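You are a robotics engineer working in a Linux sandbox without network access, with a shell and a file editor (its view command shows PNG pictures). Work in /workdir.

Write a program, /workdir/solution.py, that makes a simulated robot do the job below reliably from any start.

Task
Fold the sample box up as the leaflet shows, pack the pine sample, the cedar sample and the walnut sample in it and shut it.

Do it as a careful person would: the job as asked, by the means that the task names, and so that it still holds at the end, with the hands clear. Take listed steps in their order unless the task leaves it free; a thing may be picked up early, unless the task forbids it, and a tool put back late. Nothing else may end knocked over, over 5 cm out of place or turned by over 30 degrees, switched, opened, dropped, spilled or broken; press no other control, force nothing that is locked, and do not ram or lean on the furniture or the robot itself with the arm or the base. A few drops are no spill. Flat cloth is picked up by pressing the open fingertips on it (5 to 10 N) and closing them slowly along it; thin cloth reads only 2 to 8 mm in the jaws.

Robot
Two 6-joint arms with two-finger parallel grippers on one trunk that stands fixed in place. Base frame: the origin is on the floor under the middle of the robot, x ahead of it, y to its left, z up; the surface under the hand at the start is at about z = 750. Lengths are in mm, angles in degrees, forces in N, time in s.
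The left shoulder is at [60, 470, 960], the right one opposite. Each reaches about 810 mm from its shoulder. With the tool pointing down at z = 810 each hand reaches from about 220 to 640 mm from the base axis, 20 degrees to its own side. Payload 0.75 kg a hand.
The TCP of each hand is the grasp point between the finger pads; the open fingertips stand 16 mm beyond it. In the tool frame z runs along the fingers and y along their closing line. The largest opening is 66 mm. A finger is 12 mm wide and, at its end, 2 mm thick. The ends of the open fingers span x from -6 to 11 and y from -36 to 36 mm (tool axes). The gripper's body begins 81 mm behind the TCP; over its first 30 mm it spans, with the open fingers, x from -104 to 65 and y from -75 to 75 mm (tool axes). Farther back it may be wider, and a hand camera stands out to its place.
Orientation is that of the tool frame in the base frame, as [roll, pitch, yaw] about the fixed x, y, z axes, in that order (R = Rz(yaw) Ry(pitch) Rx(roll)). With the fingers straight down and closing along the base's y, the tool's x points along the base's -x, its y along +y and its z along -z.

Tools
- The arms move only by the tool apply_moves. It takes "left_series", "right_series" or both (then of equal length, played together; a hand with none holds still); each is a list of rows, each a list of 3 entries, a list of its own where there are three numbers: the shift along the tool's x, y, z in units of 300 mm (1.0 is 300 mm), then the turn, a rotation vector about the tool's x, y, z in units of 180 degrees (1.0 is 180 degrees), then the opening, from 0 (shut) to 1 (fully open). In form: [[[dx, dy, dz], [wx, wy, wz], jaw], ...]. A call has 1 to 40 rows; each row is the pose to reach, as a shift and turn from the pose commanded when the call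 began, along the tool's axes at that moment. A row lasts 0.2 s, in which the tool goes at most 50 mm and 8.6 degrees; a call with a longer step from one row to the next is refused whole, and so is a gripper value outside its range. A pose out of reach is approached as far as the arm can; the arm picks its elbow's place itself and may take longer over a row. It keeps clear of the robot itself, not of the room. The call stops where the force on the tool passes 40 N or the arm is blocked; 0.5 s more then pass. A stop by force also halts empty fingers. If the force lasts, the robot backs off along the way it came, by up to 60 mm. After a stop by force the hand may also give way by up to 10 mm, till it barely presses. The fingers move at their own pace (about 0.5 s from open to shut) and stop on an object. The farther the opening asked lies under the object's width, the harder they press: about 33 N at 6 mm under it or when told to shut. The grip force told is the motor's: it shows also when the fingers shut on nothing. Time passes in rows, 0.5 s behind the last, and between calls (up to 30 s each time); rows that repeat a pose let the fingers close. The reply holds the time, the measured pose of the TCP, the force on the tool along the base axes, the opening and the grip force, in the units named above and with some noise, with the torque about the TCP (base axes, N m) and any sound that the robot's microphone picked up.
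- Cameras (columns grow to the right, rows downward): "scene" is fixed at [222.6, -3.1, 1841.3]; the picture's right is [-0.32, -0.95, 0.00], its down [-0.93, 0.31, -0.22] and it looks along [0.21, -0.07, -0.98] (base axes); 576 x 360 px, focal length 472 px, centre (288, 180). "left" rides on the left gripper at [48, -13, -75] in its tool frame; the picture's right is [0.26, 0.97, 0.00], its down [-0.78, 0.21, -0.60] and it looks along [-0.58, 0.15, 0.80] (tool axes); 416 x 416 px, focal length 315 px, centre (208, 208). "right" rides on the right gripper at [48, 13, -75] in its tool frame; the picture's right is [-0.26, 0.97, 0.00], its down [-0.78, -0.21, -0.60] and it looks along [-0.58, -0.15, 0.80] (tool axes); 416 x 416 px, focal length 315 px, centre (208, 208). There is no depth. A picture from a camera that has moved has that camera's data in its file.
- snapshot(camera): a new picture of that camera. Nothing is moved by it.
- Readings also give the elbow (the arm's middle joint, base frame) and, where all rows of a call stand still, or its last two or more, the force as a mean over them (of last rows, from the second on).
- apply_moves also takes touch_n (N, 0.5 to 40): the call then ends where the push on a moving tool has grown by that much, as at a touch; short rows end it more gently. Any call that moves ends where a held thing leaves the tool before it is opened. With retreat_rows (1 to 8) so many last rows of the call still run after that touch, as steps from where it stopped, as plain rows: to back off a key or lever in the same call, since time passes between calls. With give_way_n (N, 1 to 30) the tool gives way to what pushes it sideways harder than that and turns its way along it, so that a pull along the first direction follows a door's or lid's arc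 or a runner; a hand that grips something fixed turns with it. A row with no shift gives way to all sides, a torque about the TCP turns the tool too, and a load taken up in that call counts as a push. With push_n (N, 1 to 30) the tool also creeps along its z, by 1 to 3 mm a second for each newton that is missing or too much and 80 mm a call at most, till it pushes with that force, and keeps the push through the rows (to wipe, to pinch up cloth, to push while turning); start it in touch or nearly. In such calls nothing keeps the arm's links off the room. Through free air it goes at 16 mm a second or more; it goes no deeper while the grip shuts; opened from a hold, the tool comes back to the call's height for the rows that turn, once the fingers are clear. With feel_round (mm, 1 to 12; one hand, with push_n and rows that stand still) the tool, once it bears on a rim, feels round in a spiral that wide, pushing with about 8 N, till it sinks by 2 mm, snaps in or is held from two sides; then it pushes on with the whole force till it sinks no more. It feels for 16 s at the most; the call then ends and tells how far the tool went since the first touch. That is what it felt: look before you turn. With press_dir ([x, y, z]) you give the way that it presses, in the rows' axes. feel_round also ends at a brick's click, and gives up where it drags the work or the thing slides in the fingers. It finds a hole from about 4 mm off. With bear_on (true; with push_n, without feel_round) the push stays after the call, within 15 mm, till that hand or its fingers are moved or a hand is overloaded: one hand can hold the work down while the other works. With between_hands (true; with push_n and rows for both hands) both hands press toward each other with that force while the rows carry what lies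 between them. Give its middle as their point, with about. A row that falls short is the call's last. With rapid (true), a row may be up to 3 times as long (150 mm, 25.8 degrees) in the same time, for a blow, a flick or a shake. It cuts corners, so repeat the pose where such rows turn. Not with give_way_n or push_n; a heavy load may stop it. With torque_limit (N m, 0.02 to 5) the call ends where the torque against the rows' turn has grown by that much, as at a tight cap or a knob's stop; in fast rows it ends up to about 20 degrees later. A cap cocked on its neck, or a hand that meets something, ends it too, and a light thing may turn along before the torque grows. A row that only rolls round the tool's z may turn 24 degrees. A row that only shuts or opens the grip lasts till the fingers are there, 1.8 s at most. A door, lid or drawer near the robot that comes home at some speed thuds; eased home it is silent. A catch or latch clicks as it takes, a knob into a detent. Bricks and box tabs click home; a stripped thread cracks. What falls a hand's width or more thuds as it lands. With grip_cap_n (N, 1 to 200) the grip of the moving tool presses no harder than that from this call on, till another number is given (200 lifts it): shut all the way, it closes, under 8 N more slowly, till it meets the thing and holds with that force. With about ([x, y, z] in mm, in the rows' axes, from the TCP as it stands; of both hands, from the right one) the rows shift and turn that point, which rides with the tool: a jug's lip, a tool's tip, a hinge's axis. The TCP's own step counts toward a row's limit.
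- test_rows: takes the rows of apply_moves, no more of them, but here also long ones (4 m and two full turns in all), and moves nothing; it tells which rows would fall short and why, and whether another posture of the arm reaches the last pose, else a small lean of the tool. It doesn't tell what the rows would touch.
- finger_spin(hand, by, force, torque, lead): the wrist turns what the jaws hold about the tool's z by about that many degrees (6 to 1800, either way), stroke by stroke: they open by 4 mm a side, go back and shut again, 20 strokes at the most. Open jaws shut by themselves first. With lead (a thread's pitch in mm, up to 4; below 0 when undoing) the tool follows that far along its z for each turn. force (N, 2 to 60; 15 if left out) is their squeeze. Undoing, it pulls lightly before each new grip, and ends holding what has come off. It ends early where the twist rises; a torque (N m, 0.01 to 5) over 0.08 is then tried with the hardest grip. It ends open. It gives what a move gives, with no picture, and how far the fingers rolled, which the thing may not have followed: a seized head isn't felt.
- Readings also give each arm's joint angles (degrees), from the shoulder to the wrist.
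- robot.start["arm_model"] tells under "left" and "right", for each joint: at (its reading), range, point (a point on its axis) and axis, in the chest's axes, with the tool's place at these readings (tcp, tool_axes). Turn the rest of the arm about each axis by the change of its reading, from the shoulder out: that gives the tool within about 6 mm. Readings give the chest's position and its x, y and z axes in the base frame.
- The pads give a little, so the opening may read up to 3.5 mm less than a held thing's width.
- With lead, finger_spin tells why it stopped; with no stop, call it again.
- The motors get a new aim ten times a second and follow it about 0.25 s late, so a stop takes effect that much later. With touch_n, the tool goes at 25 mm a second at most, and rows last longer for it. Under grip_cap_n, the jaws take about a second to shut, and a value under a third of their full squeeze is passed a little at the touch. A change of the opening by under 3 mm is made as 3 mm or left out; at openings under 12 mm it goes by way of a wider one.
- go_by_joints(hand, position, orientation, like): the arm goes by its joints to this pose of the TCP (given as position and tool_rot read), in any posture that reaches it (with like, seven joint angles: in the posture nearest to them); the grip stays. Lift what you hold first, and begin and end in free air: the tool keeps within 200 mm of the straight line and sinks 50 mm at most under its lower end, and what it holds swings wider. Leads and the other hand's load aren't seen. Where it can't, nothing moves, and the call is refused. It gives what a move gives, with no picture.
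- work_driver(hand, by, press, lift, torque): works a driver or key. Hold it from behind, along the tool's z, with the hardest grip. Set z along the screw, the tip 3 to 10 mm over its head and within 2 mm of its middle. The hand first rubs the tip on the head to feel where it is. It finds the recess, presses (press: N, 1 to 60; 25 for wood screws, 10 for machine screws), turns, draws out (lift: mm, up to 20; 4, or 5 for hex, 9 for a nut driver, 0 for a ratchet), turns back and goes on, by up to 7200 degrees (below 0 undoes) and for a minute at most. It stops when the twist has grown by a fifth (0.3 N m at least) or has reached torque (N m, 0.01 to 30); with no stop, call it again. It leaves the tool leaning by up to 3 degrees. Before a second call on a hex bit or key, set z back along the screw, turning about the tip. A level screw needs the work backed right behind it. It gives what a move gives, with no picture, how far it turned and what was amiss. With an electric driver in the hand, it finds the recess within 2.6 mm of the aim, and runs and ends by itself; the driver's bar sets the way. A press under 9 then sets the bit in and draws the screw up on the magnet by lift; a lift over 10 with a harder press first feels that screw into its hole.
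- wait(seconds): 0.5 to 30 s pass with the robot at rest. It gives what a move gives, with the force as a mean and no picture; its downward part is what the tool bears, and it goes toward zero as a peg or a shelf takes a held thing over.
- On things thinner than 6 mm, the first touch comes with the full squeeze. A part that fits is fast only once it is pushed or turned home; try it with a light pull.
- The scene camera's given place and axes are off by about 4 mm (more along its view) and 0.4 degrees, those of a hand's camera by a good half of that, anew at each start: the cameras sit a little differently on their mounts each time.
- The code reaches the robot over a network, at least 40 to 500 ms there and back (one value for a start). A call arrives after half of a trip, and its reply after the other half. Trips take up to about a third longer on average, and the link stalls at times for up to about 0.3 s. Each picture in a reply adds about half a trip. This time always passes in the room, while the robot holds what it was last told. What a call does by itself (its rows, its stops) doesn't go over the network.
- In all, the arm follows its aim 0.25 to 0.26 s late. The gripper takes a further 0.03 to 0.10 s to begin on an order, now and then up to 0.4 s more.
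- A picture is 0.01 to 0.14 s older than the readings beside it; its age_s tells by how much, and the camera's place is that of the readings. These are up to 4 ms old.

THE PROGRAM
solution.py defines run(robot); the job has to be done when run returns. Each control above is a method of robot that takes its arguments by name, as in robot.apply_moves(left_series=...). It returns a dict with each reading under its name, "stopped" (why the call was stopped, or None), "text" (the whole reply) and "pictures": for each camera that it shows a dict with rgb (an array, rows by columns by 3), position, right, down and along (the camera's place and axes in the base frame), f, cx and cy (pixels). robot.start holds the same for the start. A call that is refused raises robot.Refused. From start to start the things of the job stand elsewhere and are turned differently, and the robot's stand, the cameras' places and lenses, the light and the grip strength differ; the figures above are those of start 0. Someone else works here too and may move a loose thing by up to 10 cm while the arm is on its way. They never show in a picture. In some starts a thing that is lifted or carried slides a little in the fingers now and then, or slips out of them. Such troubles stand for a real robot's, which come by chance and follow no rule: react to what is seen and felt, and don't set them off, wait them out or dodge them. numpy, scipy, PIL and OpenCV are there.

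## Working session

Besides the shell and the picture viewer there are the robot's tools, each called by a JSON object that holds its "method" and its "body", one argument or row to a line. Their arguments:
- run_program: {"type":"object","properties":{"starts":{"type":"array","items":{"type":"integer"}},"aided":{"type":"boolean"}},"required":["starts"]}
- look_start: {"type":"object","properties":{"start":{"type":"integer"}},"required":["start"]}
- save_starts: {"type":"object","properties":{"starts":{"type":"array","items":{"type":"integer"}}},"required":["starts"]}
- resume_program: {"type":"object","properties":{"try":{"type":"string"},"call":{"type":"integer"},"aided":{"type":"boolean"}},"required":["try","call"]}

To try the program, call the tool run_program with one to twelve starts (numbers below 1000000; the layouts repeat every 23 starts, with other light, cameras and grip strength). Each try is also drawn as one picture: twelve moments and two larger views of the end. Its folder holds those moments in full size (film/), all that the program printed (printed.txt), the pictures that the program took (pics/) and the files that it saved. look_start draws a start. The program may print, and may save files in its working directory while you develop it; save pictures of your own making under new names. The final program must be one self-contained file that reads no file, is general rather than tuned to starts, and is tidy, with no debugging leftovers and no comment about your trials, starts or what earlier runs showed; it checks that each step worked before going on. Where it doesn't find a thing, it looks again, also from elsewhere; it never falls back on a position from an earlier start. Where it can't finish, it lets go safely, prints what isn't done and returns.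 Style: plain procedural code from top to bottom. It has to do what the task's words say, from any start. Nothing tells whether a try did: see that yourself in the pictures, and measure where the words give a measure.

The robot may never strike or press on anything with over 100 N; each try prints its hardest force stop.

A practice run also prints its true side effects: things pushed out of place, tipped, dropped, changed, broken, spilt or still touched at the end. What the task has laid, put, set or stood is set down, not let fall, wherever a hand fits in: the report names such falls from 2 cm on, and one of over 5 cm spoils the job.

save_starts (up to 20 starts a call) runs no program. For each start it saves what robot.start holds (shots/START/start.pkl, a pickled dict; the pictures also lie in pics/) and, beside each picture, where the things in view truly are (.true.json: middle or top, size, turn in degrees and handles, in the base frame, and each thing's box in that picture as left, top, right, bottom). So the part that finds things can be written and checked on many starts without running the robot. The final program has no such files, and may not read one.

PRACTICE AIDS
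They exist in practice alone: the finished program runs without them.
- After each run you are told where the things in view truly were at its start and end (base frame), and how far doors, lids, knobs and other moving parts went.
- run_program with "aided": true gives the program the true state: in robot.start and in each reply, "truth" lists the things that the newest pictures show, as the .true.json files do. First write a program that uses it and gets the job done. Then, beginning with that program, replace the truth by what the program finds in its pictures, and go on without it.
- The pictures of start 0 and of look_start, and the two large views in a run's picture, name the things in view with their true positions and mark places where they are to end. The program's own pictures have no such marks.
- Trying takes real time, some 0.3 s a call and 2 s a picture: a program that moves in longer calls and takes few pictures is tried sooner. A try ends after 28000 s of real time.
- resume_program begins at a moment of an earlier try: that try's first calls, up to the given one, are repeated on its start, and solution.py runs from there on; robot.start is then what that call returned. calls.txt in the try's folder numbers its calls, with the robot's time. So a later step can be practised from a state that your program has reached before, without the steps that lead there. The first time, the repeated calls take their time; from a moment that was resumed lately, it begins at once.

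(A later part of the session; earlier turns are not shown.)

```bash
cd /workdir && sed -n 93,260p runs/089_start307/log.txt | cut -c1-170; cat runs/089_start307/printed.txt | head -40 | cut -c1-200
```

```text
packed pine [37.4 -1.4] [19.4 50.2] 1.0
seen [('pine', array([434.,  38.]), None), ('cedar', array([ 445.1, -273.8]), None), ('walnut', array([ 538., -269.]), None), ('pine', array([433.9,  35. ]), None)]
packed cedar [  51.1 -313.2] [33.5 53.4] 0.9986139979479092
seen [('pine', array([434.,  38.]), None), ('cedar', array([ 445.1, -273.8]), None), ('walnut', array([ 538., -269.]), None), ('pine', array([433.9,  35. ]), None)]
#430 952s take_sample | r [41 -339 45] e[-2.6 -2.4 -1.5] F[-6 -3 2] 7 w58.8/0
#431 953s settle | r [47 -335 47] e[3.2 1.9 0.9] F[-7 -4 3] 8 w58.8/0
#432 954s settle | r [44 -337 46] e[0.5 -0. -0.4] F[8 2 -6] 10 w58.8/0
close [ 0.  -2.1] 0.46580908276499144 1.0236131757250908
#434 956s take_sample | r [53 -314 36] e[1.7 0.9 -0.2] F[-6 -4 2] 7 w56.0/0
#435 958s settle | r [52 -314 36] e[1.3 0.7 -0.3] F[-1 -1 -2] 2 w56.0/0
#436 959s settle | r [51 -315 35] e[-0.3 0.3 -0.7] F[7 4 -4] 9 w56.0/0
#437 960s take_sample | r [48 -316 14] e[-2.9 -0.4 -0.6] F[1 1 3] 4 w56.0/0
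#438 962s take_sample | r [50 -316 15] e[-1. -0.4 -0.2] F[-6 -1 3] 7 w36.8/33
#439 964s pack | r [50 -315 52] e[-0.7 -0.2 0.5] F[1 1 -6] 6 w36.8/34
held [2.7 2.1] 1.048676781324804 -359.5564286335659
#441 969s hook | r [23 -139 19] e[-1.5 0.3 4.8] F[-2 -2 10] 10 w36.8/33
#442 971s hook | r [24 -139 14] e[-1. 0.6 0.1] F[-4 -5 4] 8 w52.8/0
#443 972s hook | r [24 -140 79] e[-0.8 -0.4 -1.1] F[0 0 -5] 5 w52.8/0
#445 975s back_off | r [24 -140 79] e[0.1 0.2 0.5] F[3 5 -4] 7 w52.8/0
#446 978s back_off | r [7 -141 190] e[-1.4 -0.9 -1.3] F[1 1 -6] 6 w52.8/0
#447 981s look | l [-50 301 370] e[0.2 0.6 -0.4] F[3 -1 1] 3 w65.6/0 | r [4 -200 270] e[-1.1 -0.1 -0.1] F[-9 -7 -4] 12 w64.8/0
== 450 ptcs 0.90 397,43,-1  
seen [('cedar', array([15.3,  0.9]), array([ 15.3, -87.1,  66. ])), ('cedar', array([ 421., -100.]), None), ('pine', array([434.9,  41.9]), None), ('walnut', array([ 539.
seen [('cedar', array([15.3,  0.9]), array([ 15.3, -87.1,  66. ])), ('cedar', array([ 421., -100.]), None), ('pine', array([434.9,  41.9]), None), ('walnut', array([ 539.
#451 988s lay_flat | r [15 -99 91] e[-0.6 -3.5 0.2] F[1 0 3] 4 w57.6/0
#452 989s settle | r [14 -96 88] e[-1.5 -0.7 -2.8] F[-8 -8 1] 12 w57.6/0
#453 990s settle | r [15 -94 89] e[-0.8 1.1 -2.2] F[0 0 -4] 4 w57.6/0
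#454 992s settle | r [15 -94 91] e[-0.7 1.2 0. ] F[4 3 -5] 7 w57.6/0
#455 993s lay_flat | r [15 -87 67] e[-0.6 0.1 1.4] F[-6 -7 1] 10 w57.6/0
#456 995s lay_flat | r [15 -86 67] e[-0.2 0.8 0.9] F[-7 -8 1] 11 w0.0/24
#457 998s lay_flat | r [15 3 80] e[-0.6 -0.6 1.6] F[-10 -14 1] 17 w0.0/24
#458 1002s lay_flat | r [8 -2 7] e[-7.3 -5.6 -8.9] F[-8 -9 10] 15 w0.0/24
#459 1003s lay_flat | r [12 1 11] e[-3.5 -3. -7.1] F[-4 -3 -2] 5 w0.0/24
#460 1004s lay_flat | r [13 3 16] e[-2.1 -1. -2.1] F[1 1 -5] 5 w46.0/0
#461 1007s lay_flat | r [14 -7 96] e[-1.2 -1.4 -3.5] F[2 3 -4] 6 w53.2/0
#462 1009s look | l [-50 300 370] e[-0.2 0.4 -0.2] F[8 -6 6] 12 w65.6/0 | r [7 -202 273] e[2.4 -1.5 2.7] F[0 1 -4] 4 w64.0/0
== 465 ptcs 0.90 401,43,0  
seen [('cedar', array([9.3, 1. ]), array([  9.3, -87. ,  66. ])), ('cedar', array([ 421., -100.]), None), ('pine', array([464.4,  46. ]), None), ('walnut', array([ 539., 
seen [('cedar', array([9.3, 1. ]), array([  9.3, -87. ,  66. ])), ('cedar', array([ 421., -100.]), None), ('pine', array([464.4,  46. ]), None), ('walnut', array([ 539., 
#466 1016s lay_flat | r [8 -97 90] e[-0.9 -2. -0.9] F[2 1 3] 4 w57.2/0
#467 1018s settle | r [8 -96 90] e[-0.9 -0.7 -0.7] F[-6 -7 1] 10 w57.2/0
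#468 1019s lay_flat | r [10 -87 67] e[0.2 -0.3 1.3] F[-7 -7 2] 11 w57.2/0
#469 1021s lay_flat | r [10 -87 67] e[0.5 -0.5 1.2] F[-3 -4 1] 5 w0.0/27
#470 1023s lay_flat | r [8 4 79] e[-1.3 -0.1 1.5] F[-10 -14 1] 17 w0.0/26
#471 1027s lay_flat | r [4 -2 7] e[-5.8 -6.4 -9.1] F[-9 -11 11] 18 w0.0/26
#472 1029s lay_flat | r [8 3 16] e[-1.2 -0.9 -1.7] F[4 6 -4] 9 w0.0/26
#473 1030s lay_flat | r [8 3 17] e[-1.3 -0.8 -0.7] F[-8 -9 2] 13 w45.6/0
#474 1033s lay_flat | r [7 -8 96] e[-2.1 -2. -4. ] F[0 1 -4] 5 w52.8/0
#475 1035s look | l [-50 300 369] e[0.2 -0.3 -1.4] F[-8 4 -7] 12 w65.6/0 | r [7 -201 272] e[2.3 -0.7 1.9] F[1 1 -4] 4 w65.6/0
== 478 ptcs 0.90 402,44,0  
seen [('cedar', array([ 421., -100.]), None), ('pine', array([465.3,  47. ]), None), ('walnut', array([ 538.9, -269. ]), None), ('cedar', array([420., -99.]), None), ('pi
packed cedar [  17.8 -144.9] [50.1 19.1] 1.0
seen [('cedar', array([ 421., -100.]), None), ('pine', array([465.3,  47. ]), None), ('walnut', array([ 538.9, -269. ]), None), ('cedar', array([420., -99.]), None), ('pi
#479 1044s take_sample | r [-8 -145 47] e[-0.9 -0.2 1.5] F[-4 -5 2] 7 w59.6/0
#480 1045s settle | r [-7 -144 47] e[-0. 0.4 0.6] F[-5 -6 3] 9 w59.6/0
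close [-1.  -0.9] -1.5074357587749603 1.0003462004604322
#482 1047s take_sample | r [16 -148 36] e[-1.1 -2.3 -0.5] F[-7 -7 2] 10 w56.8/0
#483 1048s settle | r [16 -146 36] e[-0.6 0.2 0. ] F[-6 -7 2] 10 w56.8/0
#484 1050s take_sample | r [19 -144 16] e[2.2 1.6 1.2] F[-1 -1 5] 5 w56.6/0
#485 1051s take_sample | r [19 -145 16] e[1.9 1.2 0.8] F[-1 -2 4] 5 w37.0/34
#486 1053s pack | r [18 -144 52] e[0.8 1.3 -0.1] F[0 0 -6] 6 w37.0/33
held [-2.7 -0.4] 0.9736842105263158 1.5074357587749603
#488 1060s hook | r [218 -490 19] e[2.1 -4.3 5.5] F[-6 -1 6] 9 w37.0/32
#489 1062s hook | r [217 -488 14] e[1.2 -2.5 0.1] F[3 0 2] 4 w52.8/0
#490 1064s hook | r [217 -487 80] e[0.7 -1.4 0.3] F[-1 0 -4] 5 w52.8/0
#492 1066s back_off | r [217 -487 79] e[0.6 0.2 -1.8] F[18 -1 -3] 19 w52.8/0
#493 1069s back_off | r [222 -498 194] e[-0.8 -0.1 0.6] F[1 0 -5] 5 w52.8/0
#494 1072s unwind | r [224 -500 246] e[0.9 -2.1 3. ] F[13 -1 1] 13 w52.8/0
#495 1076s look | l [-49 300 369] e[0.6 -0.5 -0.6] F[8 -5 6] 11 w65.6/0 | r [3 -201 272] e[-2.3 -0.9 2. ] F[-6 -5 -2] 8 w65.0/0
== 498 ptcs 0.90 402,45,0  
seen [('pine', array([465.3,  48. ]), None), ('walnut', array([ 538., -269.]), None), ('pine', array([464.4,  44. ]), None)]
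#499 1082s find_sample | r [-92 -335 213] e[0.4 -1.3 0.1] F[6 5 1] 8 w65.0/0
seen [('walnut', array([ 536., -272.]), None)]
#501 1084s find_sample | r [-202 -334 213] e[0.5 -0.5 0.2] F[5 4 1] 6 w65.0/0
seen []
#503 1087s find_sample | r [-76 -186 211] e[-2.1 -0.7 -1.5] F[-7 -7 -2] 10 w65.0/0
seen [('pine', array([466.3,  48. ]), None)]
#505 1090s find_sample | r [-66 -285 213] e[-0.6 -0.3 -0.1] F[7 6 0] 9 w65.0/0
seen []
#507 1093s find_sample | r [-59 -384 215] e[-0.5 -2.1 2. ] F[7 4 1] 8 w65.0/0
seen [('cedar', array([ 622.1, -444.1]), None)]
packed cedar [ 218.7 -490.1] [48.3 49.2] 0.9864034112627006
seen [('pine', array([465.3,  48. ]), None), ('walnut', array([ 538., -269.]), None), ('pine', array([464.4,  44. ]), None)]
#509 1095s find_sample | r [-93 -336 214] e[-0.4 -2.1 0.9] F[7 4 1] 8 w65.0/0
seen [('walnut', array([ 536., -271.]), None)]
#511 1097s find_sample | r [-202 -335 216] e[0.9 -1.3 2.5] F[5 4 1] 6 w65.0/0
seen [('walnut', array([ 534., -271.]), None)]
#513 1101s find_sample | r [-74 -186 211] e[-0.1 -1.4 -1.5] F[-6 -7 -2] 9 w65.0/0
seen [('pine', array([466.3,  48. ]), None)]
#515 1103s find_sample | r [-67 -285 213] e[-1.1 -0.4 0. ] F[7 6 0] 9 w65.0/0
seen []
#517 1106s find_sample | r [-59 -383 213] e[-0.8 -1. 0.2] F[7 3 1] 8 w65.0/0
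seen [('cedar', array([ 622.1, -444.1]), None)]
#519 1113s take_sample | r [237 -510 48] e[1. -2.2 2. ] F[-20 1 1] 20 w59.2/0
#520 1114s settle | r [236 -509 46] e[-0.2 -0.6 -0.4] F[0 -1 3] 3 w59.2/0
#522 1116s back_off | r [235 -509 44] e[-0.9 0.2 -1.2] F[2 0 2] 3 w59.2/0
#523 1119s back_off | r [238 -520 158] e[-0.4 -0. -1.4] F[1 0 -4] 4 w59.2/0
#524 1122s unwind | r [238 -522 210] e[-0.2 -2.5 0.8] F[-1 -1 -5] 5 w59.2/0
#525 1126s look | l [-50 300 369] e[0.4 -0.4 -0.8] F[-8 3 -6] 11 w65.6/0 | r [2 -198 270] e[-3.3 1.8 0.3] F[-10 -8 -5] 13 w65.0/0
== 528 ptcs 0.89 402,45,0  
seen [('pine', array([465.3,  48. ]), None), ('walnut', array([ 539., -269.]), None), ('pine', array([465.3,  44. ]), None)]
#529 1132s find_sample | r [-94 -335 214] e[-1.8 -1. 1.4] F[6 6 1] 8 w65.0/0
seen [('walnut', array([ 535.1, -272. ]), None)]
#531 1134s find_sample | r [-202 -336 214] e[1. -1.6 0.8] F[5 5 1] 7 w65.0/0
seen [('walnut', array([ 534., -271.]), None)]
#533 1138s find_sample | r [-75 -186 213] e[-1.2 -0.8 -0.3] F[-7 -6 -3] 10 w65.0/0
seen [('pine', array([466.3,  48. ]), None)]
#535 1140s find_sample | r [-67 -284 214] e[-1.3 0.1 0.6] F[7 6 0] 10 w65.0/0
seen []
#537 1143s find_sample | r [-59 -382 213] e[-1. -0.5 0.1] F[7 4 1] 8 w65.0/0
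seen [('cedar', array([ 681.1, -465.1]), None)]
packed cedar [ 278.1 -510.9] [48.8 48.8] 1.0048359522124624
seen [('pine', array([465.3,  48. ]), None), ('walnut', array([ 539., -269.]), None), ('pine', array([465.3,  44. ]), None)]
#539 1145s find_sample | r [-93 -337 213] e[-0.8 -2.8 -0.4] F[6 5 1] 8 w65.0/0
seen [('walnut', array([ 535.1, -272. ]), None)]
#541 1148s find_sample | r [-203 -338 216] e[-0.2 -4.3 2.7] F[4 5 1] 6 w65.0/0
seen [('walnut', array([ 534.1, -271. ]), None)]
#543 1151s find_sample | r [-76 -186 213] e[-2.2 -1.6 0.2] F[-6 -7 -3] 10 w65.0/0
seen [('pine', array([466.3,  48. ]), None)]
#545 1154s find_sample | r [-66 -286 214] e[-0.9 -1. 1.1] F[8 4 1] 9 w65.0/0
seen []
#547 1156s find_sample | r [-59 -383 214] e[-0.9 -1. 1.2] F[8 4 1] 9 w65.0/0
seen [('cedar', array([ 681.1, -465.2]), None)]
#549 1163s take_sample | r [296 -531 49] e[1.4 -2.1 3. ] F[-21 1 1] 21 w59.2/0
#550 1164s settle | r [295 -530 44] e[0.4 -0.8 -1.6] F[18 -1 -3] 18 w59.2/0
#551 1165s settle | r [294 -529 44] e[-1.2 0.2 -2.1] F[23 -3 -4] 24 w59.2/0
#552 1166s settle | r [295 -528 48] e[0.5 0.8 2.4] F[14 -1 -4] 15 w59.2/0
#553 1168s settle | r [298 -529 52] e[2.7 -0.2 6.4] F[-21 1 1] 21 w59.2/0
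close [ 4.  -1.9] 1.0401722100007689 0.9864034112627006
#555 1170s take_sample | r [281 -513 35] e[-1.4 0.3 -0.6] F[21 -2 -4] 22 w56.0/0
#556 1172s take_sample | r [283 -514 19] e[1. -0.6 4.4] F[1 -1 3] 3 w56.0/0
#557 1173s take_sample | r [284 -514 20] e[2.3 -0.8 4.9] F[-1 -1 2] 3 w38.8/32
#558 1175s pack | r [282 -511 54] e[0.2 1.8 2.2] F[24 -1 -4] 24 w38.8/33
held [-0.3 -0.8] 0.9506522035888654 -360.16435779426325
#560 1182s hook | r [-4 -156 18] e[-0.7 1.4 3.8] F[0 0 10] 10 w37.2/28
#561 1184s hook | r [-4 -159 12] e[-1. -1. -2.1] F[-5 -5 3] 7 w53.2/0
#562 1186s hook | r [-5 -158 78] e[-1.8 -0.7 -1.9] F[0 0 -6] 6 w53.2/0
#564 1188s back_off | r [-4 -158 79] e[0.8 0.5 1.4] F[5 5 -4] 8 w53.2/0
#565 1191s back_off | r [-5 -175 190] e[-0.1 -1.3 0. ] F[1 1 -5] 5 w53.2/0
#566 1193s look | l [-51 302 370] e[-0.8 1.9 0.4] F[6 -3 4] 7 w65.6/0 | r [3 -200 269] e[-1.8 -0.4 -1.5] F[-9 -7 -4] 12 w65.6/0
== 569 ptcs 0.90 402,45,0  
seen [('cedar', array([ 400.9, -110. ]), None), ('pine', array([465.4,  47.9]), None), ('walnut', array([ 539. , -269.1]), None), ('cedar', array([ 400.9, -108. ]), None)
packed cedar [  -2.2 -155.4] [20.4 50.5] 1.0003462004604322
seen [('cedar', array([ 400.9, -110. ]), None), ('pine', array([465.4,  47.9]), None), ('walnut', array([ 539. , -269.1]), None), ('cedar', array([ 400.9, -108. ]), None)
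#570 1199s take_sample | r [-4 -183 46] e[-1.1 -2.5 -0.1] F[-7 -5 2] 9 w59.6/0
#571 1200s settle | r [-2 -181 46] e[0.7 -0.8 -0.2] F[-6 -5 2] 8 w59.6/0
close [0.  0.9] 0.038635044389152995 1.0266531159542718
#573 1203s take_sample | r [-2 -155 35] e[-0.3 -0.8 -0.7] F[-6 -8 2] 10 w56.8/0
#574 1204s take_sample | r [0 -153 16] e[2. 1.4 1.3] F[0 1 4] 4 w56.8/0
#575 1206s take_sample | r [-2 -153 16] e[0.2 1.5 0.9] F[1 -1 6] 6 w36.8/33
#576 1208s pack | r [-3 -154 51] e[-0.3 0.5 -0.7] F[0 0 -7] 7 w36.8/33
held [ 2.2 -2.4] 1.001384083707392 -361.54398678979754
#578 1211s pack | r [-39 2 84] e[-1.4 -1.9 0.3] F[-8 -11 0] 14 w36.8/33
held [ 2.4 -2.5] 1.0266531159542718 -361.5655685848051
#580 1214s pack | r [-37 6 51] e[1. -0.9 0.9] F[1 1 4] 4 w36.8/34
#581 1215s settle | r [-40 4 45] e[-1.5 -2.8 -4.6] F[3 3 1] 4 w36.8/33
#582 1216s settle | r [-39 6 49] e[-1.2 -0.7 -1.4] F[-5 -10 1] 11 w36.8/33
#583 1217s settle | r [-39 6 49] e[-1. -0.1 -1.3] F[-6 -9 2] 11 w36.8/33
#584 1218s settle | r [-39 7 50] e[-0.6 0.5 -0.2] F[-6 -11 0] 13 w36.8/33
#585 1220s pack | r [-39 6 20] e[-0.8 -0.4 1.6] F[-3 -6 7] 9 w36.8/33
#586 1221s pack | r [-38 8 20] e[0.2 1.1 2.3] F[-3 -3 2] 5 w36.8/33
#587 1223s pack | r [-38 8 20] e[-0.2 1.4 2.1] F[-6 -8 2] 10 w46.8/0
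#588 1226s pack | r [-37 -10 99] e[-2.6 -0.2 -0.7] F[9 14 -3] 17 w55.8/0
#589 1228s look | l [-50 300 369] e[0.4 -0.3 -1.1] F[-4 3 -5] 7 w65.6/0 | r [3 -200 270] e[-1.8 0. 0.1] F[0 1 -5] 5 w64.8/0
== 592 ptcs 0.90 402,45,0  nbe=95
seen [('pine', array([465.4,  47.9]), None), ('cedar', array([366.9,  52. ]), None), ('walnut', array([ 538.1, -269. ]), None), ('pine', array([464.4,  44. ]), None), ('c
packed cedar [-36.    6.6] [20.3 50.5] 1.0003462004604322
seen [('pine', array([465.4,  47.9]), None), ('cedar', array([366.9,  52. ]), None), ('walnut', array([ 538.1, -269. ]), None), ('pine', array([464.4,  44. ]), None), ('c
355 put ([690.0, -368.0, 763.0], -95.0, 0)
packing the pine sample: put
384 put ([298.0, -435.0, 763.0], -126.0, 0)
packing the pine sample: put
402 put ([296.0, -153.0, 763.0], -90.0, 0)
packing the pine sample: put
444 put ([416.0, -104.0, 763.0], 180.0, 0)
packing the cedar sample: put
491 put ([620.0, -451.0, 763.0], -47.0, 0)
packing the cedar sample: put
packing the cedar sample: the cedar sample is not where it should be
563 put ([397.0, -115.0, 763.0], -92.0, 0)
packing the cedar sample: put
607 put ([555.0, -67.0, 763.0], -92.0, 0)
packing the walnut sample: put
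#624 1297s take_sample | r [155 -106 13] e[-0.7 -0.8 -2.2] F[1 1 3] 3 w57.6/0 NEAR LIMIT right [ 35.2  66.6  35.2  14.2  66.  -58. ]
#625 1299s take_sample | r [155 -106 13] e[-0.2 -1. -2.5] F[-10 -7 1] 13 w37.2/33 NEAR LIMIT right [ 35.2  66.7  35.1  14.2  66.  -57.9]
631 put ([663.0, -208.0, 763.0], -70.0, 0)
packing the walnut sample: put
#644 1338s take_sample | r [262 -244 30] e[-1.4 2.2 -5.9] F[-12 -6 4] 14 w56.4/0 NEAR LIMIT right [ 19.   67.9  30.8  18.1  66.  -94.5]
#645 1339s settle | r [260 -245 27] e[-3.1 1.1 -9.5] F[22 8 -6] 24 w56.4/0 NEAR LIMIT right [ 19.   67.3  32.6  18.4  65.  -95.1]
656 put ([496.0, -155.0, 763.0], -135.0, 0)
packing the walnut sample: put
#696 1426s take_sample | r [62 3 17] e[-0.9 1.3 -1.3] F[0 0 3] 3 w47.2/0 NEAR LIMIT right [ 48.   66.7  34.8  13.9  62.8 -53.9]
#697 1427s take_sample | r [62 3 16] e[-1.1 1.3 -1.8] F[6 8 -1] 10 w40.2/33 NEAR LIMIT right [ 48.   66.8  34.8  13.8  62.9 -54. ]
packing the pine sample: the pine sample was missed
#797 1591s take_sample | r [68 -2 13] e[-0.9 -0.3 -5. ] F[7 7 0] 10 w39.6/33 NEAR LIMIT right [ 48.5  66.6  35.1  11.7  64.4 -47.3]
#872 1711s take_sample | r [69 -2 14] e[0.6 -0.8 -3.5] F[1 2 3] 4 w47.4/0 NEAR LIMIT right [ 48.4  66.6  34.7  11.6  64.8 -46.5]
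#912 1775s take_sample | r [66 -4 14] e[-2.3 -1.4 -4.4] F[-12 -13 1] 18 w39.6/33 NEAR LIMIT right [ 48.6  66.6  34.7  11.5  66.2 -47. ]
#948 1832s take_sample | r [65 -4 13] e[-2.5 -0.4 -4.7] F[-10 -10 3] 15 w47.4/0 NEAR LIMIT right [ 48.4  67.3  33.3  11.7  67.4 -47.2]
#949 1833s take_sample | r [67 -3 13] e[-0.5 0.7 -5.3] F[15 15 -5] 21 w39.6/33 NEAR LIMIT right [ 48.4  67.1  34.1  11.7  66.1 -47.2]
STOP packing the pine sample did not work
{'pine': array([439.,  37., 766., -91.,   0.]), 'cedar': array([324.,  47., 766., -92.,   0.]), 'walnut': array([377.,  39., 766., -90.,   0.])}
```

```bash
cd /workdir && cat src/10_arm* src/15_box*
```

```text
"""Folds the sample box, packs the three wood samples in it and shuts it."""
import itertools
import re
from types import SimpleNamespace

import cv2
import numpy as np
from scipy import ndimage
from scipy.optimize import least_squares
from scipy.spatial import cKDTree
from scipy.spatial.transform import Rotation

TABLE = 750.0
JOINTS = [0, 1, 3, 4, 5, 6]                              # the readings that belong to real joints
SPRING = np.array([82.0, 250, 220, 30, 70, 21])          # N m / rad
LAG = np.radians([0.24, 0.72, 0.52, 0.2, 0.17, 0.35])      # by which friction keeps each joint behind
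SAG = np.radians([0.0, 0.16, 0.13, 0.0, 0.0, 0.0])       # per N m of the arm's own weight
OPENING = 66.0

state = SimpleNamespace(robot=None, reply=None, box=np.array([430.0, 20.0, 0.0]), carrying=False, clicks=0,
                        fixed=[], views=[])
hands = {}


class Trouble(Exception):
    """A step did not work."""


# ---------------------------------------------------------------- geometry

def turn(axis, degrees):
    """Rotation matrix about 'x', 'y' or 'z'."""
    return Rotation.from_euler(axis, degrees, degrees=True).as_matrix()


def spin(vector):
    """Rotation matrix of a rotation vector."""
    return cv2.Rodrigues(np.asarray(vector, float))[0]


def rotvec(matrix):
    return Rotation.from_matrix(matrix).as_rotvec()


def lean(toward, tilt, heading):
    """Tool axes: fingers down, tipped toward an azimuth, with the hand camera looking along the heading."""
    return turn('z', toward) @ turn('y', -tilt) @ turn('z', heading - toward) @ np.diag([-1.0, 1, -1])


def box_frame(box=None):
    x, y, yaw = state.box if box is None else box
    return np.array([x, y, TABLE]), turn('z', yaw)


# ---------------------------------------------------------------- arm model

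def forward(hand, q):
    """TCP, tool axes, Jacobian and joint points for the joint angles q."""
    rot, shift, axes, points = np.eye(3), np.zeros(3), [], []
    for axis, point, angle in zip(hand.axes, hand.points, q - hand.zero):
        axes.append(rot @ axis)
        points.append(rot @ point + shift)
        joint = spin(axis * angle)
        shift = shift + rot @ (point - joint @ point)
        rot = rot @ joint
    axes, points, tcp = np.array(axes), np.array(points), rot @ hand.tcp + shift
    return tcp, rot @ hand.tool, np.vstack([np.cross(axes, tcp - points).T, axes.T]), points


def inverse(hand, tcp, rot, q):
    """Joint angles for a tool pose, found from q on, and what is left of the distance."""
    weight = np.array([1, 1, 1, 200, 200, 200.0])
    for _ in range(60):
        p, r, jacobian, _ = forward(hand, q)
        miss = np.r_[tcp - p, rotvec(rot @ r.T)] * weight
        if np.linalg.norm(miss) < 0.02:
            break
        jacobian = jacobian * weight[:, None]
        step = np.linalg.solve(jacobian.T @ jacobian + 4 * np.eye(6), jacobian.T @ miss)
        q = q + step * min(1, 0.3 / np.abs(step).max())
    return q, np.linalg.norm(miss)


def own_weight(hand, q):
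    """Torque of the arm's weight at each joint, in N m."""
    tcp, rot, jacobian, p = forward(hand, q)
    torque = np.zeros(6)
    for centre, mass, last in ((0.4 * p[1] + 0.6 * p[2], 0.8, 1), (0.6 * p[2] + 0.4 * p[4], 0.35, 2),
                               (0.15 * p[2] + 0.85 * p[4], 0.4, 3), (tcp - 125 * rot[:, 2], 0.8, 5)):
        moments = np.cross(centre - p[:last + 1], [0, 0, -9.81e-3 * mass])
        torque[:last + 1] += (moments * jacobian[3:, :last + 1].T).sum(1)
    return torque


def make_hand(name, start):
    model, chest = start['arm_model'][name], np.array([0, 0, 960.0])
    axes = np.array(model['axis'])[JOINTS]
    u, _, v = np.linalg.svd(np.array(model['tool_axes']).T)
    return SimpleNamespace(
        name=name, sign=1 if name == 'left' else -1, zero=np.radians(model['at'])[JOINTS],
        axes=axes / np.linalg.norm(axes, axis=1)[:, None], points=np.array(model['point'])[JOINTS] + chest,
        tcp=np.array(model['tcp']) + chest, tool=u @ v, limits=np.radians(model['range'])[JOINTS],
        offset=np.zeros(6), mount=np.zeros(6), bias=np.zeros(6), drag=np.zeros(6), order=None, aim=None,
        in_step=False)


def read_pose(hand):
    rot = Rotation.from_euler('xyz', state.reply[hand.name + '_tool_rot'], degrees=True).as_matrix()
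    return np.array(state.reply[hand.name + '_position'], float), rot


def read_joints(hand):
    return inverse(hand, *read_pose(hand), np.radians(state.reply[hand.name + '_joint angles'])[JOINTS])[0]


def fingertip(jaw, finger):
    """The end of a finger in tool axes; finger is -1 or 1, or 0 for the point between the two."""
    return np.array([2.8, finger * jaw * OPENING / 2, 16.0])


def tip_now(hand, finger=0):
    """Where a fingertip truly is, in the box's frame."""
    tcp, rot, _, _ = forward(hand, read_joints(hand) + hand.offset)
    origin, axes = box_frame()
    return (tcp + rot @ fingertip(state.reply[hand.name + '_width'] / OPENING, finger) - origin) @ axes


# ---------------------------------------------------------------- motion

def call(control, **arguments):
    """Calls one of the robot's controls, keeps its readings and counts the clicks that were heard."""
    try:
        reply = getattr(state.robot, control)(**arguments)
    except state.robot.Refused as refusal:
        raise Trouble('%s was refused: %s' % (control, refusal))
    state.clicks += reply['text'].count('click')
    if control != 'snapshot':
        state.reply = reply
    return reply


def room_aim(tip, rot, jaw=0.0, finger=0, push=(0, 0, 0), shut=False):
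    """A place for a fingertip, with the force that it is to exert there, in the robot's base frame.

    With shut, the jaws are told to close fully, and jaw is the opening at which the work will stop them.
    """
    return SimpleNamespace(tip=np.array(tip, float), rot=rot, jaw=jaw, finger=finger, push=np.array(push, float),
                           shut=shut)


def aim(tip, rot, jaw=0.0, finger=0, push=(0, 0, 0), shut=False, box=None):
    """The same, given in the box's frame."""
    origin, axes = box_frame(box)
    return room_aim(origin + axes @ tip, axes @ rot, jaw, finger, axes @ push, shut)


def in_reach(hand, goal):
    """The same aim, with the hand leant toward its shoulder as far as the arm's length asks for."""
    rot = goal.rot
    for _ in range(60):
        wrist = goal.tip - rot @ (fingertip(goal.jaw, goal.finger) + [0, 0, 200]) - hand.points[1]
        if np.linalg.norm(wrist) < min(596, 591 + wrist[2] / 4):
            break
        rot = spin(np.cross(rot[:, 2], wrist) / 60000) @ rot
    return room_aim(goal.tip, rot, goal.jaw, goal.finger, goal.push, goal.shut)


def tip_of(goal, finger):
    return goal.tip + goal.rot @ (fingertip(goal.jaw, finger) - fingertip(goal.jaw, goal.finger))


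def between(a, b, share):
    start = tip_of(a, b.finger)
    return room_aim(start + (b.tip - start) * share, a.rot @ spin(rotvec(a.rot.T @ b.rot) * share),
                    a.jaw + (b.jaw - a.jaw) * share, b.finger, a.push + (b.push - a.push) * share, b.shut)


def joints_for(hand, goal, q):
    """The joint readings at which the hand truly is at the goal."""
    q, miss = inverse(hand, goal.tip - goal.rot @ fingertip(goal.jaw, goal.finger), goal.rot, q + hand.offset)
    if miss > 1:
        raise Trouble('a pose is out of the %s arm\'s reach' % hand.name)
    return q - hand.offset


def order_for(hand, goal, q):
    """The pose to command so that the soft arm, against its weight and friction, rests at q and pushes as asked."""
    jacobian = forward(hand, q)[2]
    lever = goal.rot @ fingertip(goal.jaw, goal.finger)
    torque = (jacobian[:3].T @ goal.push + jacobian[3:].T @ np.cross(lever, goal.push)) / 1000
    return forward(hand, q + torque / SPRING - SAG * own_weight(hand, q) + LAG * hand.drag + hand.bias)[:2]


def adopt_aim(hand):
    """Takes the measured pose as the aim from which the next move begins."""
    tcp, rot, _, _ = forward(hand, read_joints(hand) + hand.offset)
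    old = hand.aim or room_aim(tcp, rot, 1.0)
    hand.aim = room_aim(tcp + rot @ fingertip(old.jaw, 0), rot, old.jaw, 0, old.push, old.shut)


def holding_order(hand):
    """The commanded pose after a stop: the one that just bears the arm's weight where it is."""
    q = read_joints(hand)
    return forward(hand, q - SAG * own_weight(hand, q))[:2]


def adopt_pose(hand):
    adopt_aim(hand)
    hand.order, hand.aim.push, hand.in_step = holding_order(hand), np.zeros(3), False


def move(step=30.0, swing=6.5, rest=0, left=None, right=None, **options):
    """Takes one or both hands through their aims, by at most step mm and swing degrees a row."""
    paths = {name: [in_reach(hands[name], goal) for goal in (path if isinstance(path, list) else [path])]
             for name, path in (('left', left), ('right', right)) if path is not None}
    goals = {name: [hands[name].aim] for name in paths}
    for i in range(max(len(path) for path in paths.values())):
        legs = {name: (goals[name][-1], path[min(i, len(path) - 1)]) for name, path in paths.items()}
        count = max(max(np.linalg.norm(b.tip - tip_of(a, b.finger)) / step, np.linalg.norm(b.push - a.push) / 6,
                        np.degrees(np.linalg.norm(rotvec(a.rot.T @ b.rot))) / swing, 1) for a, b in legs.values())
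        count = int(np.ceil(count - 1e-6))
        for name, (a, b) in legs.items():
            goals[name] += [between(a, b, k / count) for k in range(1, count + 1)]
    rows = {}
    for name in paths:
        hand, q = hands[name], read_joints(hands[name])
        rows[name] = []
        for goal in goals[name][1:] + goals[name][-1:] * rest:
            q, before = joints_for(hand, goal, q), q
            hand.drag = np.clip(hand.drag + (q - before) / np.radians(0.15), -1, 1)
            hand.bias *= np.exp(-np.abs(q - before) / np.radians(12))
            rows[name].append((order_for(hand, goal, q), goal))
    send(rows, **options)


def send(rows, **options):
    """Plays rows of (commanded pose, aim), 40 to a call. Card that slides out between the fingers doesn't end them."""
    while any(rows.values()):
        series = {}
        for name, part in rows.items():
            p0, r0 = hands[name].order
            series[name + '_series'] = [[list((p - p0) @ r0 / 300), list(rotvec(r0.T @ r) / np.pi),
                                         0.0 if goal.shut else float(goal.jaw)] for (p, r), goal in part[:40]]
        call('apply_moves', **series, **options, **({'rapid': True} if too_long(series) else {}))
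        for name, part in rows.items():
            hands[name].order, hands[name].aim = part[:40][-1]
        trace(rows)
        stop, played = state.reply['stopped'], 40
        if stop and 'left the tool' in stop and not state.carrying:
            count = max(len(part) for part in rows.values())
            played = min(int(re.search(r'row (\d+)', state.reply['text']).group(1)), count - 1)
            for name, hand in hands.items():
                rows.setdefault(name, [(hand.order, hand.aim)] * count)
                hand.order, hand.in_step = holding_order(hand), False
        elif stop:
            for hand in hands.values():
                adopt_pose(hand)
            raise Trouble('a move was stopped: %s' % stop)
        for name in rows:
            if name + ' hand out of reach' in state.reply['text']:
                adopt_pose(hands[name])
                raise Trouble('the %s hand fell short of a pose' % name)
        rows = {name: part[played:] for name, part in rows.items()}


def too_long(series):
    for rows in series.values():
        shifts = np.diff([[0, 0, 0]] + [row[0] for row in rows], axis=0) * 300
        turns = Rotation.from_rotvec(np.array([[0, 0, 0]] + [row[1] for row in rows]) * np.pi)
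        swings = np.degrees((turns[:-1].inv() * turns[1:]).magnitude())
        if np.linalg.norm(shifts, axis=1).max() > 49 or swings.max() > 8.5:
            return True
    return False


def settle(*names, within=1.5, tries=4):
    """In free air, corrects the hands until their fingertips are where they were aimed."""
    for _ in range(tries):
        todo = {}
        for name in names:
            hand, q = hands[name], read_joints(hands[name])
            miss = joints_for(hand, hand.aim, q) - q
            if np.linalg.norm(forward(hand, q)[2][:3] @ miss) > within:
                hand.bias += miss * np.where(miss * hand.drag > 0, 0.9, 0.3)
                todo[name] = hand.aim
        if not todo:
            break
        move(**todo)


def posture(hand, goal):
    """The joint readings for a goal with the elbow up and the wrist unwound."""
    facing = np.arctan2(hand.sign * 470 - goal.tip[1], goal.tip[0] - 60) * hand.sign
    heading = np.arctan2(-goal.rot[1, 0], -goal.rot[0, 0])
    roll = (heading * hand.sign + facing + np.pi) % (2 * np.pi) - np.pi
    return joints_for(hand, goal, np.array([facing, 0.4, 1.5, 0, 1.2, roll]))


def travel(name, goal):
    """Goes by the joints, through free air; this also tells the program which pose is commanded."""
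    hand = hands[name]
    q = posture(hand, goal)
    hand.drag, hand.bias = np.sign(q - read_joints(hand)), np.zeros(6)
    tcp, rot = order_for(hand, goal, q)
    call('go_by_joints', hand=name, position=list(tcp), like=list(np.degrees(np.insert(q, 2, 0))),
         orientation=list(Rotation.from_matrix(rot).as_euler('xyz', degrees=True)))
    hand.order, hand.aim, hand.in_step = (tcp, rot), goal, True
    trace({name: 0})


def unwind(name):
    """In free air, rolls a hand back by a quarter turn if its wrist is wound far."""
    hand, q = hands[name], read_joints(hands[name])
    if abs(q[5]) > np.radians(100):
        q[5] -= np.sign(q[5]) * np.pi / 2
        move(**{name: room_aim(hand.aim.tip + [0, 0, 50], forward(hand, q + hand.offset)[1], hand.aim.jaw)}, swing=8)


# ---------------------------------------------------------------- the box

# panel: (the panel that it hangs on, the direction in which it lies when flat, how far out its crease runs)
PANELS = {
    'far side': ('floor', 0, 86.5), 'near side': ('floor', 180, 86.5),
    'far front ear': ('far side', -90, 88), 'near front ear': ('near side', -90, 88),
    'far back ear': ('far side', 90, 88), 'near back ear': ('near side', 90, 88),
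    'front wall': ('floor', -90, 91.5), 'wall top': ('front wall', -90, 142.6), 'inner wall': ('wall top', -90, 149.5),
    'back wall': ('floor', 90, 91.5), 'lid': ('back wall', 90, 142.6), 'flap': ('lid', 90, 316),
    'far wing': ('lid', 0, 81.6), 'near wing': ('lid', 180, 81.6)}
SIDES = {1: 'far', -1: 'near'}
ENDS = {1: 'back', -1: 'front'}

# how far each panel is folded, in degrees; the narrow wall top is taken to be folded as far as the inner wall
folds = {panel: 0.0 for panel in PANELS if panel != 'wall top'}


def ray(angle):
    """Unit vectors along and across a direction in a plane."""
    along = np.array([np.cos(np.radians(angle)), np.sin(np.radians(angle))])
    return along, np.array([-along[1], along[0]])


def all_frames(angles):
    """For each panel, the shift and turn that take its points from the flat blank to their place in the box's frame."""
    frames = {'floor': (np.zeros(3), np.eye(3))}
    for panel, (parent, outward, distance) in PANELS.items():
        out, axis = ray(outward)
        angle = np.radians(angles.get(panel, angles['inner wall']))
        hinge, fold = np.array([*out * distance, 1.5]), spin(np.array([*-axis, 0]) * angle)
        origin, axes = frames[parent]
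        frames[panel] = origin + axes @ (hinge - fold @ hinge), axes @ fold
    return frames


def panel_frame(panel, angles):
    return all_frames(angles)[panel]


def on_panel(panel, point, angle=None):
    """Where a point of the flat blank is; angle, a number for this panel or a dict for several, overrides the folds."""
    changes = angle if isinstance(angle, dict) else {} if angle is None else {panel: angle}
    origin, axes = panel_frame(panel, {**folds, **changes})
    return origin + np.asarray(point, float) @ axes.T
```

```bash
cd /workdir && cat src/55_find*
```

```text
# ---------------------------------------------------------------- pictures of the samples

def samples_in(view, height, frame=None):
    """The rows of three holes that a view shows at this height; a row that a label begins is a sample's top.

    The height is taken from the table, or from the plane of a frame that is given in the box's frame.
    """
    xs, ys = (np.arange(-120, 120.0),) * 2 if frame else (np.arange(200, 740.0), np.arange(-520, 220.0))
    grid = np.stack([*np.meshgrid(xs, ys), np.full((len(ys), len(xs)), height)], -1)
    if frame:
        pixels = project(view, camera_of(view), frame[0] + grid @ frame[1].T)
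    else:
        pixels = project(view, camera_of(view, (0, 0, 0)), grid)
    top = np.log(cv2.remap(np.float32(view.rgb), np.float32(pixels), None, cv2.INTER_LINEAR) + 1)
    light = cv2.GaussianBlur(top.mean(2), (0, 0), 1.5)
    ring = np.uint8(np.abs(np.hypot(*np.meshgrid(*[np.arange(-9, 10)] * 2)) - 8.5) < 0.5)
    depth = cv2.erode(light, ring) - light
    centred = cv2.GaussianBlur(np.maximum(depth, 0), (0, 0), 2)
    holes = np.argwhere((centred == cv2.dilate(centred, np.ones((9, 9)))) & (depth > 0.1))[:, ::-1].astype(float)
    found = []
    for first in holes:
        for last in holes[np.abs(np.linalg.norm(holes - first, axis=1) - 39) < 8]:
            if np.linalg.norm(holes - (first + last) / 2, axis=1).min() > 2.2:
                continue
            along = (last - first) / 38

            def colours(lengthwise, across):
                spots = np.array([first + along * (u + 3) + along[::-1] * [-v, v] for u in lengthwise for v in across])
                return np.array([sample(top[..., k], spots) for k in range(3)]).T

            grain = colours(range(-6, 40, 3), (-13, -10, 10, 13))
            wood = np.median(grain, axis=0)
            label = np.median(colours(range(-42, -19, 3), range(-10, 11, 5)), axis=0) - wood
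            border = np.median(colours(range(-46, -19, 3), (-16.5, 16.5)), axis=0) - wood
            hole = np.sum(1 - np.exp(colours(range(10, 23), range(-6, 7))[:, 0] - wood[0]))
            even = np.percentile(np.abs(grain - wood).max(1), 80) < 0.35
            white = label[0] > -0.4 and label[2] - label[0] > max(0.15, 2 * abs(border[2] - border[0]) - 0.1)
            cedar = label[1] - 2 * label[0] + hole / 130 > 0.3      # redder and lighter than walnut, with wider holes
            found.append(SimpleNamespace(
                place=first + 3 * along + [xs[0], ys[0]], yaw=np.degrees(np.arctan2(along[1], along[0])), perch=None,
                scale=np.linalg.norm(along), feat=(label, wood, hole, border, grain, [0]),  # dev
                wood='pine' if label[1] - label[0] < 0.18 else 'cedar' if cedar else 'walnut', labelled=even and white))
    return found


def samples_on_wall(view):
    """The samples that lean or rest on the front wall; perch is their middle in the box's frame."""
    found = []
    for pitch, edge, lowest, highest in ((-40, -83, 0, 48), (40, -93, -48, 0), (0, -88, -8, 8)):
        origin, axes = np.array([0, edge, 53.0]), turn('x', pitch)
        for piece in samples_in(view, 26, (origin, axes)):
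            if lowest < piece.place[1] < highest and abs(piece.place[0]) < 75:
                piece.perch = origin + axes @ [*piece.place, 13]
                found.append(piece)
    return found


def find_sample(wood):
    """Looks for a sample in the last views of the box, and then from one viewpoint after another."""
    x, y, _ = state.box
    spots = [((490, -270), 20), ((380, -270), 20), ((x, y - 20), 80), ((500, -160), 40), ((520, -380), 0),
             ((350, -380), 0), ((330, -150), 60), ((600, -260), 0), ((x, y - 130), 0)]
    seen = [piece for view in state.views for piece in samples_on_wall(view)]
    seen += [piece for view in state.views[::-1] for piece in samples_in(view, 27.5)]
    while True:
        log('seen', [(p.wood, p.place, p.perch) for p in seen if p.labelled])
        for piece in seen:
            if piece.labelled and piece.wood == wood:
                return piece
        if not spots:
            raise Trouble('the %s sample was not found' % wood)
        target, heading = spots.pop(0)
        move(right=view_aim('right', target, 380, lean(0, 0, heading)), step=40, swing=8)
        seen = samples_in(take_view('right'), 27.5)


def in_box_frame(piece):
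    """A sample's middle in the box's frame, and how far its corners reach from there along x and y."""
    origin, axes = box_frame()
    along, across = np.abs(ray(piece.yaw - state.box[2]))
    return (piece.place - origin[:2]) @ axes[:2, :2], 50 * along + 19 * across


def see_close(piece, height):
    """The sample that lies or hangs about where the given one should, under the right hand's camera."""
    for seen in samples_in(take_view('right'), height):
        if np.linalg.norm(seen.place - piece.place) < 40 and np.cos(np.radians(seen.yaw - piece.yaw)) > 0.8:
            return seen
    raise Trouble('the %s sample is not where it should be' % piece.wood)
```

```bash
cd /workdir && sed -n 356,402p runs/089_start307/log.txt | cut -c1-150; cat mk.py; cat src/dev.py | head -80
```

```text
packed walnut [ 2.3 -0.3] [19.3 50.1] 1.0263157894736843
seen [('walnut', array([406. ,  44.9]), None), ('pine', array([466.3,  48. ]), None), ('cedar', array([352.9,  52. ]), None), ('walnut', array([405. ,
packed pine [62.6  2.5] [23.9 51.6] 1.0055249039233052
seen [('walnut', array([406. ,  44.9]), None), ('pine', array([466.3,  48. ]), None), ('cedar', array([352.9,  52. ]), None), ('walnut', array([405. ,
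#687 1415s take_sample | r [65 -39 63] e[-1.7 -1.7 -1. ] F[-8 -8 2] 11 w59.0/0
#688 1416s settle | r [66 -35 63] e[-0.6 2.2 -1. ] F[-4 -4 1] 6 w59.0/0
#689 1417s settle | r [66 -36 65] e[-0.6 1.3 1.1] F[1 1 -1] 2 w59.0/0
#690 1418s settle | r [65 -39 60] e[-1.1 -2.1 -4. ] F[16 17 -4] 23 w59.0/0
#691 1420s settle | r [66 -39 63] e[-0.2 -1.3 -1.4] F[0 1 -3] 3 w59.0/0
close [ 0. -1.] 0.0 1.0055249039233052
#693 1422s take_sample | r [65 -2 43] e[2.2 -3.2 4. ] F[-12 -15 2] 19 w47.2/0
#694 1423s settle | r [65 2 40] e[2.2 0.2 0.7] F[-9 -11 2] 14 w47.2/0
#695 1424s settle | r [64 2 39] e[0.9 0.8 -0.2] F[14 13 -3] 20 w47.2/1
#696 1426s take_sample | r [62 3 17] e[-0.9 1.3 -1.3] F[0 0 3] 3 w47.2/0 NEAR LIMIT right [ 48.   66.7  34.8  13.9  62.8 -53.9]
#697 1427s take_sample | r [62 3 16] e[-1.1 1.3 -1.8] F[6 8 -1] 10 w40.2/33 NEAR LIMIT right [ 48.   66.8  34.8  13.8  62.9 -54. ]
#698 1429s back_off | r [59 2 9] e[-2.2 -0.8 -7. ] F[16 17 -5] 24 w53.2/0
#699 1432s back_off | r [59 -14 122] e[-2. 0.8 -5.1] F[2 1 -5] 6 w53.2/0
#700 1434s look | l [-49 300 369] e[1. -0.4 -1.3] F[-8 4 -6] 11 w65.6/0 | r [6 -198 270] e[0.8 2.1 -0.2] F[11 9 4] 15 w66.0/0
== 703 ptps 0.89 396,44,1  f=54(59)
seen [('walnut', array([399.2,  43.9]), None), ('pine', array([465.1,  47. ]), None), ('cedar', array([346. ,  49.9]), None), ('walnut', array([399.2,
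packed pine [68.2  1. ] [19.1 50. ] 1.0003462004604322
seen [('walnut', array([399.2,  43.9]), None), ('pine', array([465.1,  47. ]), None), ('cedar', array([346. ,  49.9]), None), ('walnut', array([399.2,
#704 1441s take_sample | r [67 -40 64] e[-1.2 -0.9 0.4] F[1 1 3] 3 w60.0/0
close [ 1.  -0.1] -0.038635044389138784 1.0266531159542718
#706 1444s take_sample | r [67 1 41] e[-2.3 -0.4 2. ] F[-14 -15 1] 21 w48.0/0
#707 1445s settle | r [68 2 40] e[-1.5 0.8 0.5] F[-14 -15 1] 20 w48.0/0
#708 1446s settle | r [69 1 39] e[-0.1 0.1 -0.4] F[-8 -8 2] 11 w48.0/0
#709 1448s take_sample | r [69 0 17] e[0. -1. -1.3] F[1 1 2] 2 w48.0/0
#710 1449s take_sample | r [68 -1 14] e[-0.9 -1.8 -4.3] F[8 8 2] 11 w39.8/32
#711 1451s pack | r [67 -4 40] e[-2.4 -5.2 -11.9] F[2 1 -7] 7 w39.6/33
held [ 4.2 12.9] 1.1578947368421053 -361.5061504090737
#713 1454s pack | r [46 1 74] e[-1.7 -2.7 -10.3] F[2 3 -7] 8 w39.6/33
held [ 2.4 10. ] 1.079268244968941 -360.0184561068958
#715 1456s pack | r [48 -7 48] e[0.5 -1.6 -2.4] F[9 11 -4] 15 w39.6/33
#716 1457s settle | r [48 -7 50] e[0.7 -1.3 0.1] F[-5 -6 -5] 9 w39.6/33
#717 1459s pack | r [46 -9 14] e[-1.3 -2.9 -3.7] F[-9 -10 7] 15 w39.6/33
#718 1460s pack | r [48 -8 15] e[1. -1.7 -3.2] F[4 3 0] 5 w39.6/33
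#719 1462s pack | r [49 -6 18] e[1.1 -0.4 0.4] F[1 1 0] 1 w46.8/0
#720 1464s pack | r [45 -12 97] e[1.8 -2.5 -3.4] F[2 1 -5] 6 w55.6/0
#721 1467s look | l [-50 300 370] e[0. 0.4 0.1] F[10 -3 6] 13 w65.6/0 | r [3 -202 268] e[-2.3 -1.7 -2.2] F[7 6 2] 9 w64.8/0
== 724 ptps 0.89 377,37,1  fbe=94 f=54(59) fw=92
seen [('walnut', array([380.1,  36.9]), None), ('pine', array([445.1,  39.9]), None), ('cedar', array([327.,  44.]), None), ('walnut', array([379.1,  
packed pine [67.5  1.4] [19.8 50.3] 1.0266531159542718
#725 1474s take_front | r [-1 -89 70] e[-1.1 -1. 0.3] F[-5 -8 2] 10 w34.8/0
#726 1476s take_front | r [0 -90 21] e[0.2 -2.2 0.9] F[-5 -10 2] 12 w34.8/0
#727 1477s settle | r [0 -88 20] e[0.3 -0.3 0.2] F[-5 -10 3] 12 w34.8/0
#728 1479s take_front | r [0 -87 20] e[0.2 0.7 -0. ] F[-3 -7 12] 14 w8.4/33
import sys,glob
s=''.join(open(f).read() for f in sorted(glob.glob('src/[0-9]*.py')))+open('src/dev.py').read()
s+='SAVED=%r\n'%(open(sys.argv[1],'rb').read() if len(sys.argv)>1 else None)+open('body.py').read()
open('solution.py','w').write(s);compile(s,'solution.py','exec')

import pickle, os
np.set_printoptions(suppress=True,precision=1,linewidth=200)
state.calls=0; state.verbose=True
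import sys,traceback
def log(*a):
    with open('log.txt','a') as f: print(*a,file=f)
def trace(rows):
    r=state.reply
    extra=[l[:150] for l in r['text'].split('\n') if not l.startswith(('t:','left_','right_','chest','left joints','right joints','stops so'))]
    o,ax=box_frame(); fr=sys._getframe(1)
    while fr.f_code.co_name in('send','move','travel'): fr=fr.f_back
    out='#%d %.0fs %s'%(state.calls,r['t'],fr.f_code.co_name)
    for n,h in hands.items():
        F=np.array(r[n+'_force'])@ax
        if n not in rows and np.linalg.norm(h.aim.push)<1: continue
        t=tip_now(h,h.aim.finger)
        out+=' | %s%s %s e%s F%s %.0f w%.1f/%.0f'%(n[0],'' if n in rows else '*',t.round().astype(int),t-(h.aim.tip-o)@ax,F.round().astype(int),np.linalg.norm(F),r[n+'_width'],r[n+'_finger_force'])
    for n in rows:
        q=np.array(r[n+'_joint angles'])[JOINTS]; L=np.degrees(hands[n].limits); m=np.minimum(q-L[:,0],L[:,1]-q)
        if (m+[0,5.5,0,0,2,0]).min()<9: extra.append('NEAR LIMIT %s %s'%(n,q))
        if np.linalg.norm(r[n+'_force'])>34: extra.append('HIGH FORCE')
    out=re.sub(' +',' ',out).replace('[ ','[')
    log(out,*extra)
    if state.verbose or [l for l in extra if 'left the tool' not in l and 'click' not in l]: print(out,*extra)
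def guarded(f):
    try: f()
    except Exception as e: print('FAILED',state.calls,[x.name for x in traceback.extract_tb(e.__traceback__)][1:],repr(e)[:120])
SHOTS=[];RECS=[]
class Wrap:
    def __init__(s,r): s.r=r; s.Refused=r.Refused; s.start=r.start
    def __getattr__(s,k):
        def f(**kw):
            state.calls+=1; r=getattr(s.r,k)(**kw)
            if k=='snapshot': SHOTS.append((kw['camera'],r['pictures'][kw['camera']],{k:v for k,v in state.reply.items() if k.startswith(('left_','right_'))},r.get('truth')))
            return r
        return f
def things(r):
    t=r.get('truth',[]); t=t['things'] if isinstance(t,dict) else t
    T={x['name'].replace('sample box ',''):x for x in t}
    if 'sample box' in T and not('back wall' in T and 'lid' in T):
        b=T['sample box'];S=state.__dict__.setdefault('seen',{});ob=[]
        for k,p in(('lid',(0,229.3,1.5)),('flap',(0,336.5,1.5)),('far wing',(101.7,233,1.5)),('near wing',(-101.7,233,1.5))):
            if NAMES[k] in T: ob.append((k,p,(np.array(T[NAMES[k]]['centre'])-b['centre'])@turn('z',b['yaw'])+[0,0,1.5],T[NAMES[k]]))
        def ms(x):
            a={'back wall':x[0],'lid':x[1]};r=[(x[0]-S.get('back wall',0))*.01,(x[1]-S.get('lid',0))*.01]
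            for k,p,c,t in ob:
                r+=list((on_panel(k,p,{**a,k:t['now']})-c)[1:])
                if 'wing' in k: r+=[30*((np.degrees(np.arctan2(*(np.array(t['axis'])@turn('z',b['yaw']))[:0:-1]))-x[0]-x[1]+90)%180-90)]
            for i,k in enumerate(a):
                if k in T: r.append(50*(x[i]-T[k]['now']))
            return r
        if ob:
            x=least_squares(ms,[S.get('back wall',0),S.get('lid',0)]).x
            T.setdefault('back wall',{'now':round(x[0],1)});T.setdefault('lid',{'now':round(x[1],1)})
    state.__dict__.setdefault('seen',{}).update({k:v['now'] for k,v in T.items() if 'now' in v})
    return T
def truth(*cams):
    T={}
    for c in cams or('scene',): T.update(things(state.robot.snapshot(camera=c)))
    b=T.get('sample box',{})
    new={''.join(w[0] for w in k.split()):round(v['now']) for k,v in T.items() if 'now' in v}
    old=state.__dict__.setdefault('told',{})
    ch={k:v for k,v in sorted(new.items()) if abs(v-old.get(k,0))>=2}; old.update(ch)
    print('  T',*[int(c) for c in b.get('centre',[])],b.get('yaw'),b.get('tilt'),' '.join('%s=%d'%kv for kv in ch.items()))
    return T
def save(tag,quiet=False):
    pickle.dump(({k:v for k,v in vars(state).items() if k not in('robot','reply')}|{'folds':folds},hands),open('state_%s.pkl'%tag,'wb'))
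    if not quiet: print('SAVED',tag,'call',state.calls)
def begin(robot):
    state.robot=Wrap(robot); state.reply=robot.start
    if SAVED:
        s,h=pickle.loads(SAVED); vars(state).update(s); hands.update(h); state.verbose=True; folds.update({k:v for k,v in s.get('folds',{}).items() if k in folds})
        for x in hands.values(): vars(x.aim).setdefault('shut',False); vars(x).setdefault('in_step',False)
        if 'left_position' not in state.reply: state.reply=state.robot.wait(seconds=.5)
    else:
        for n in('left','right'): hands[n]=make_hand(n,robot.start); adopt_pose(hands[n])
NAMES={k:k.replace('far','right').replace('near','left').replace('wing','lid wing').replace('flap','lid flap') for k in PANELS}
def true_folds(*cams):
    T={}
```

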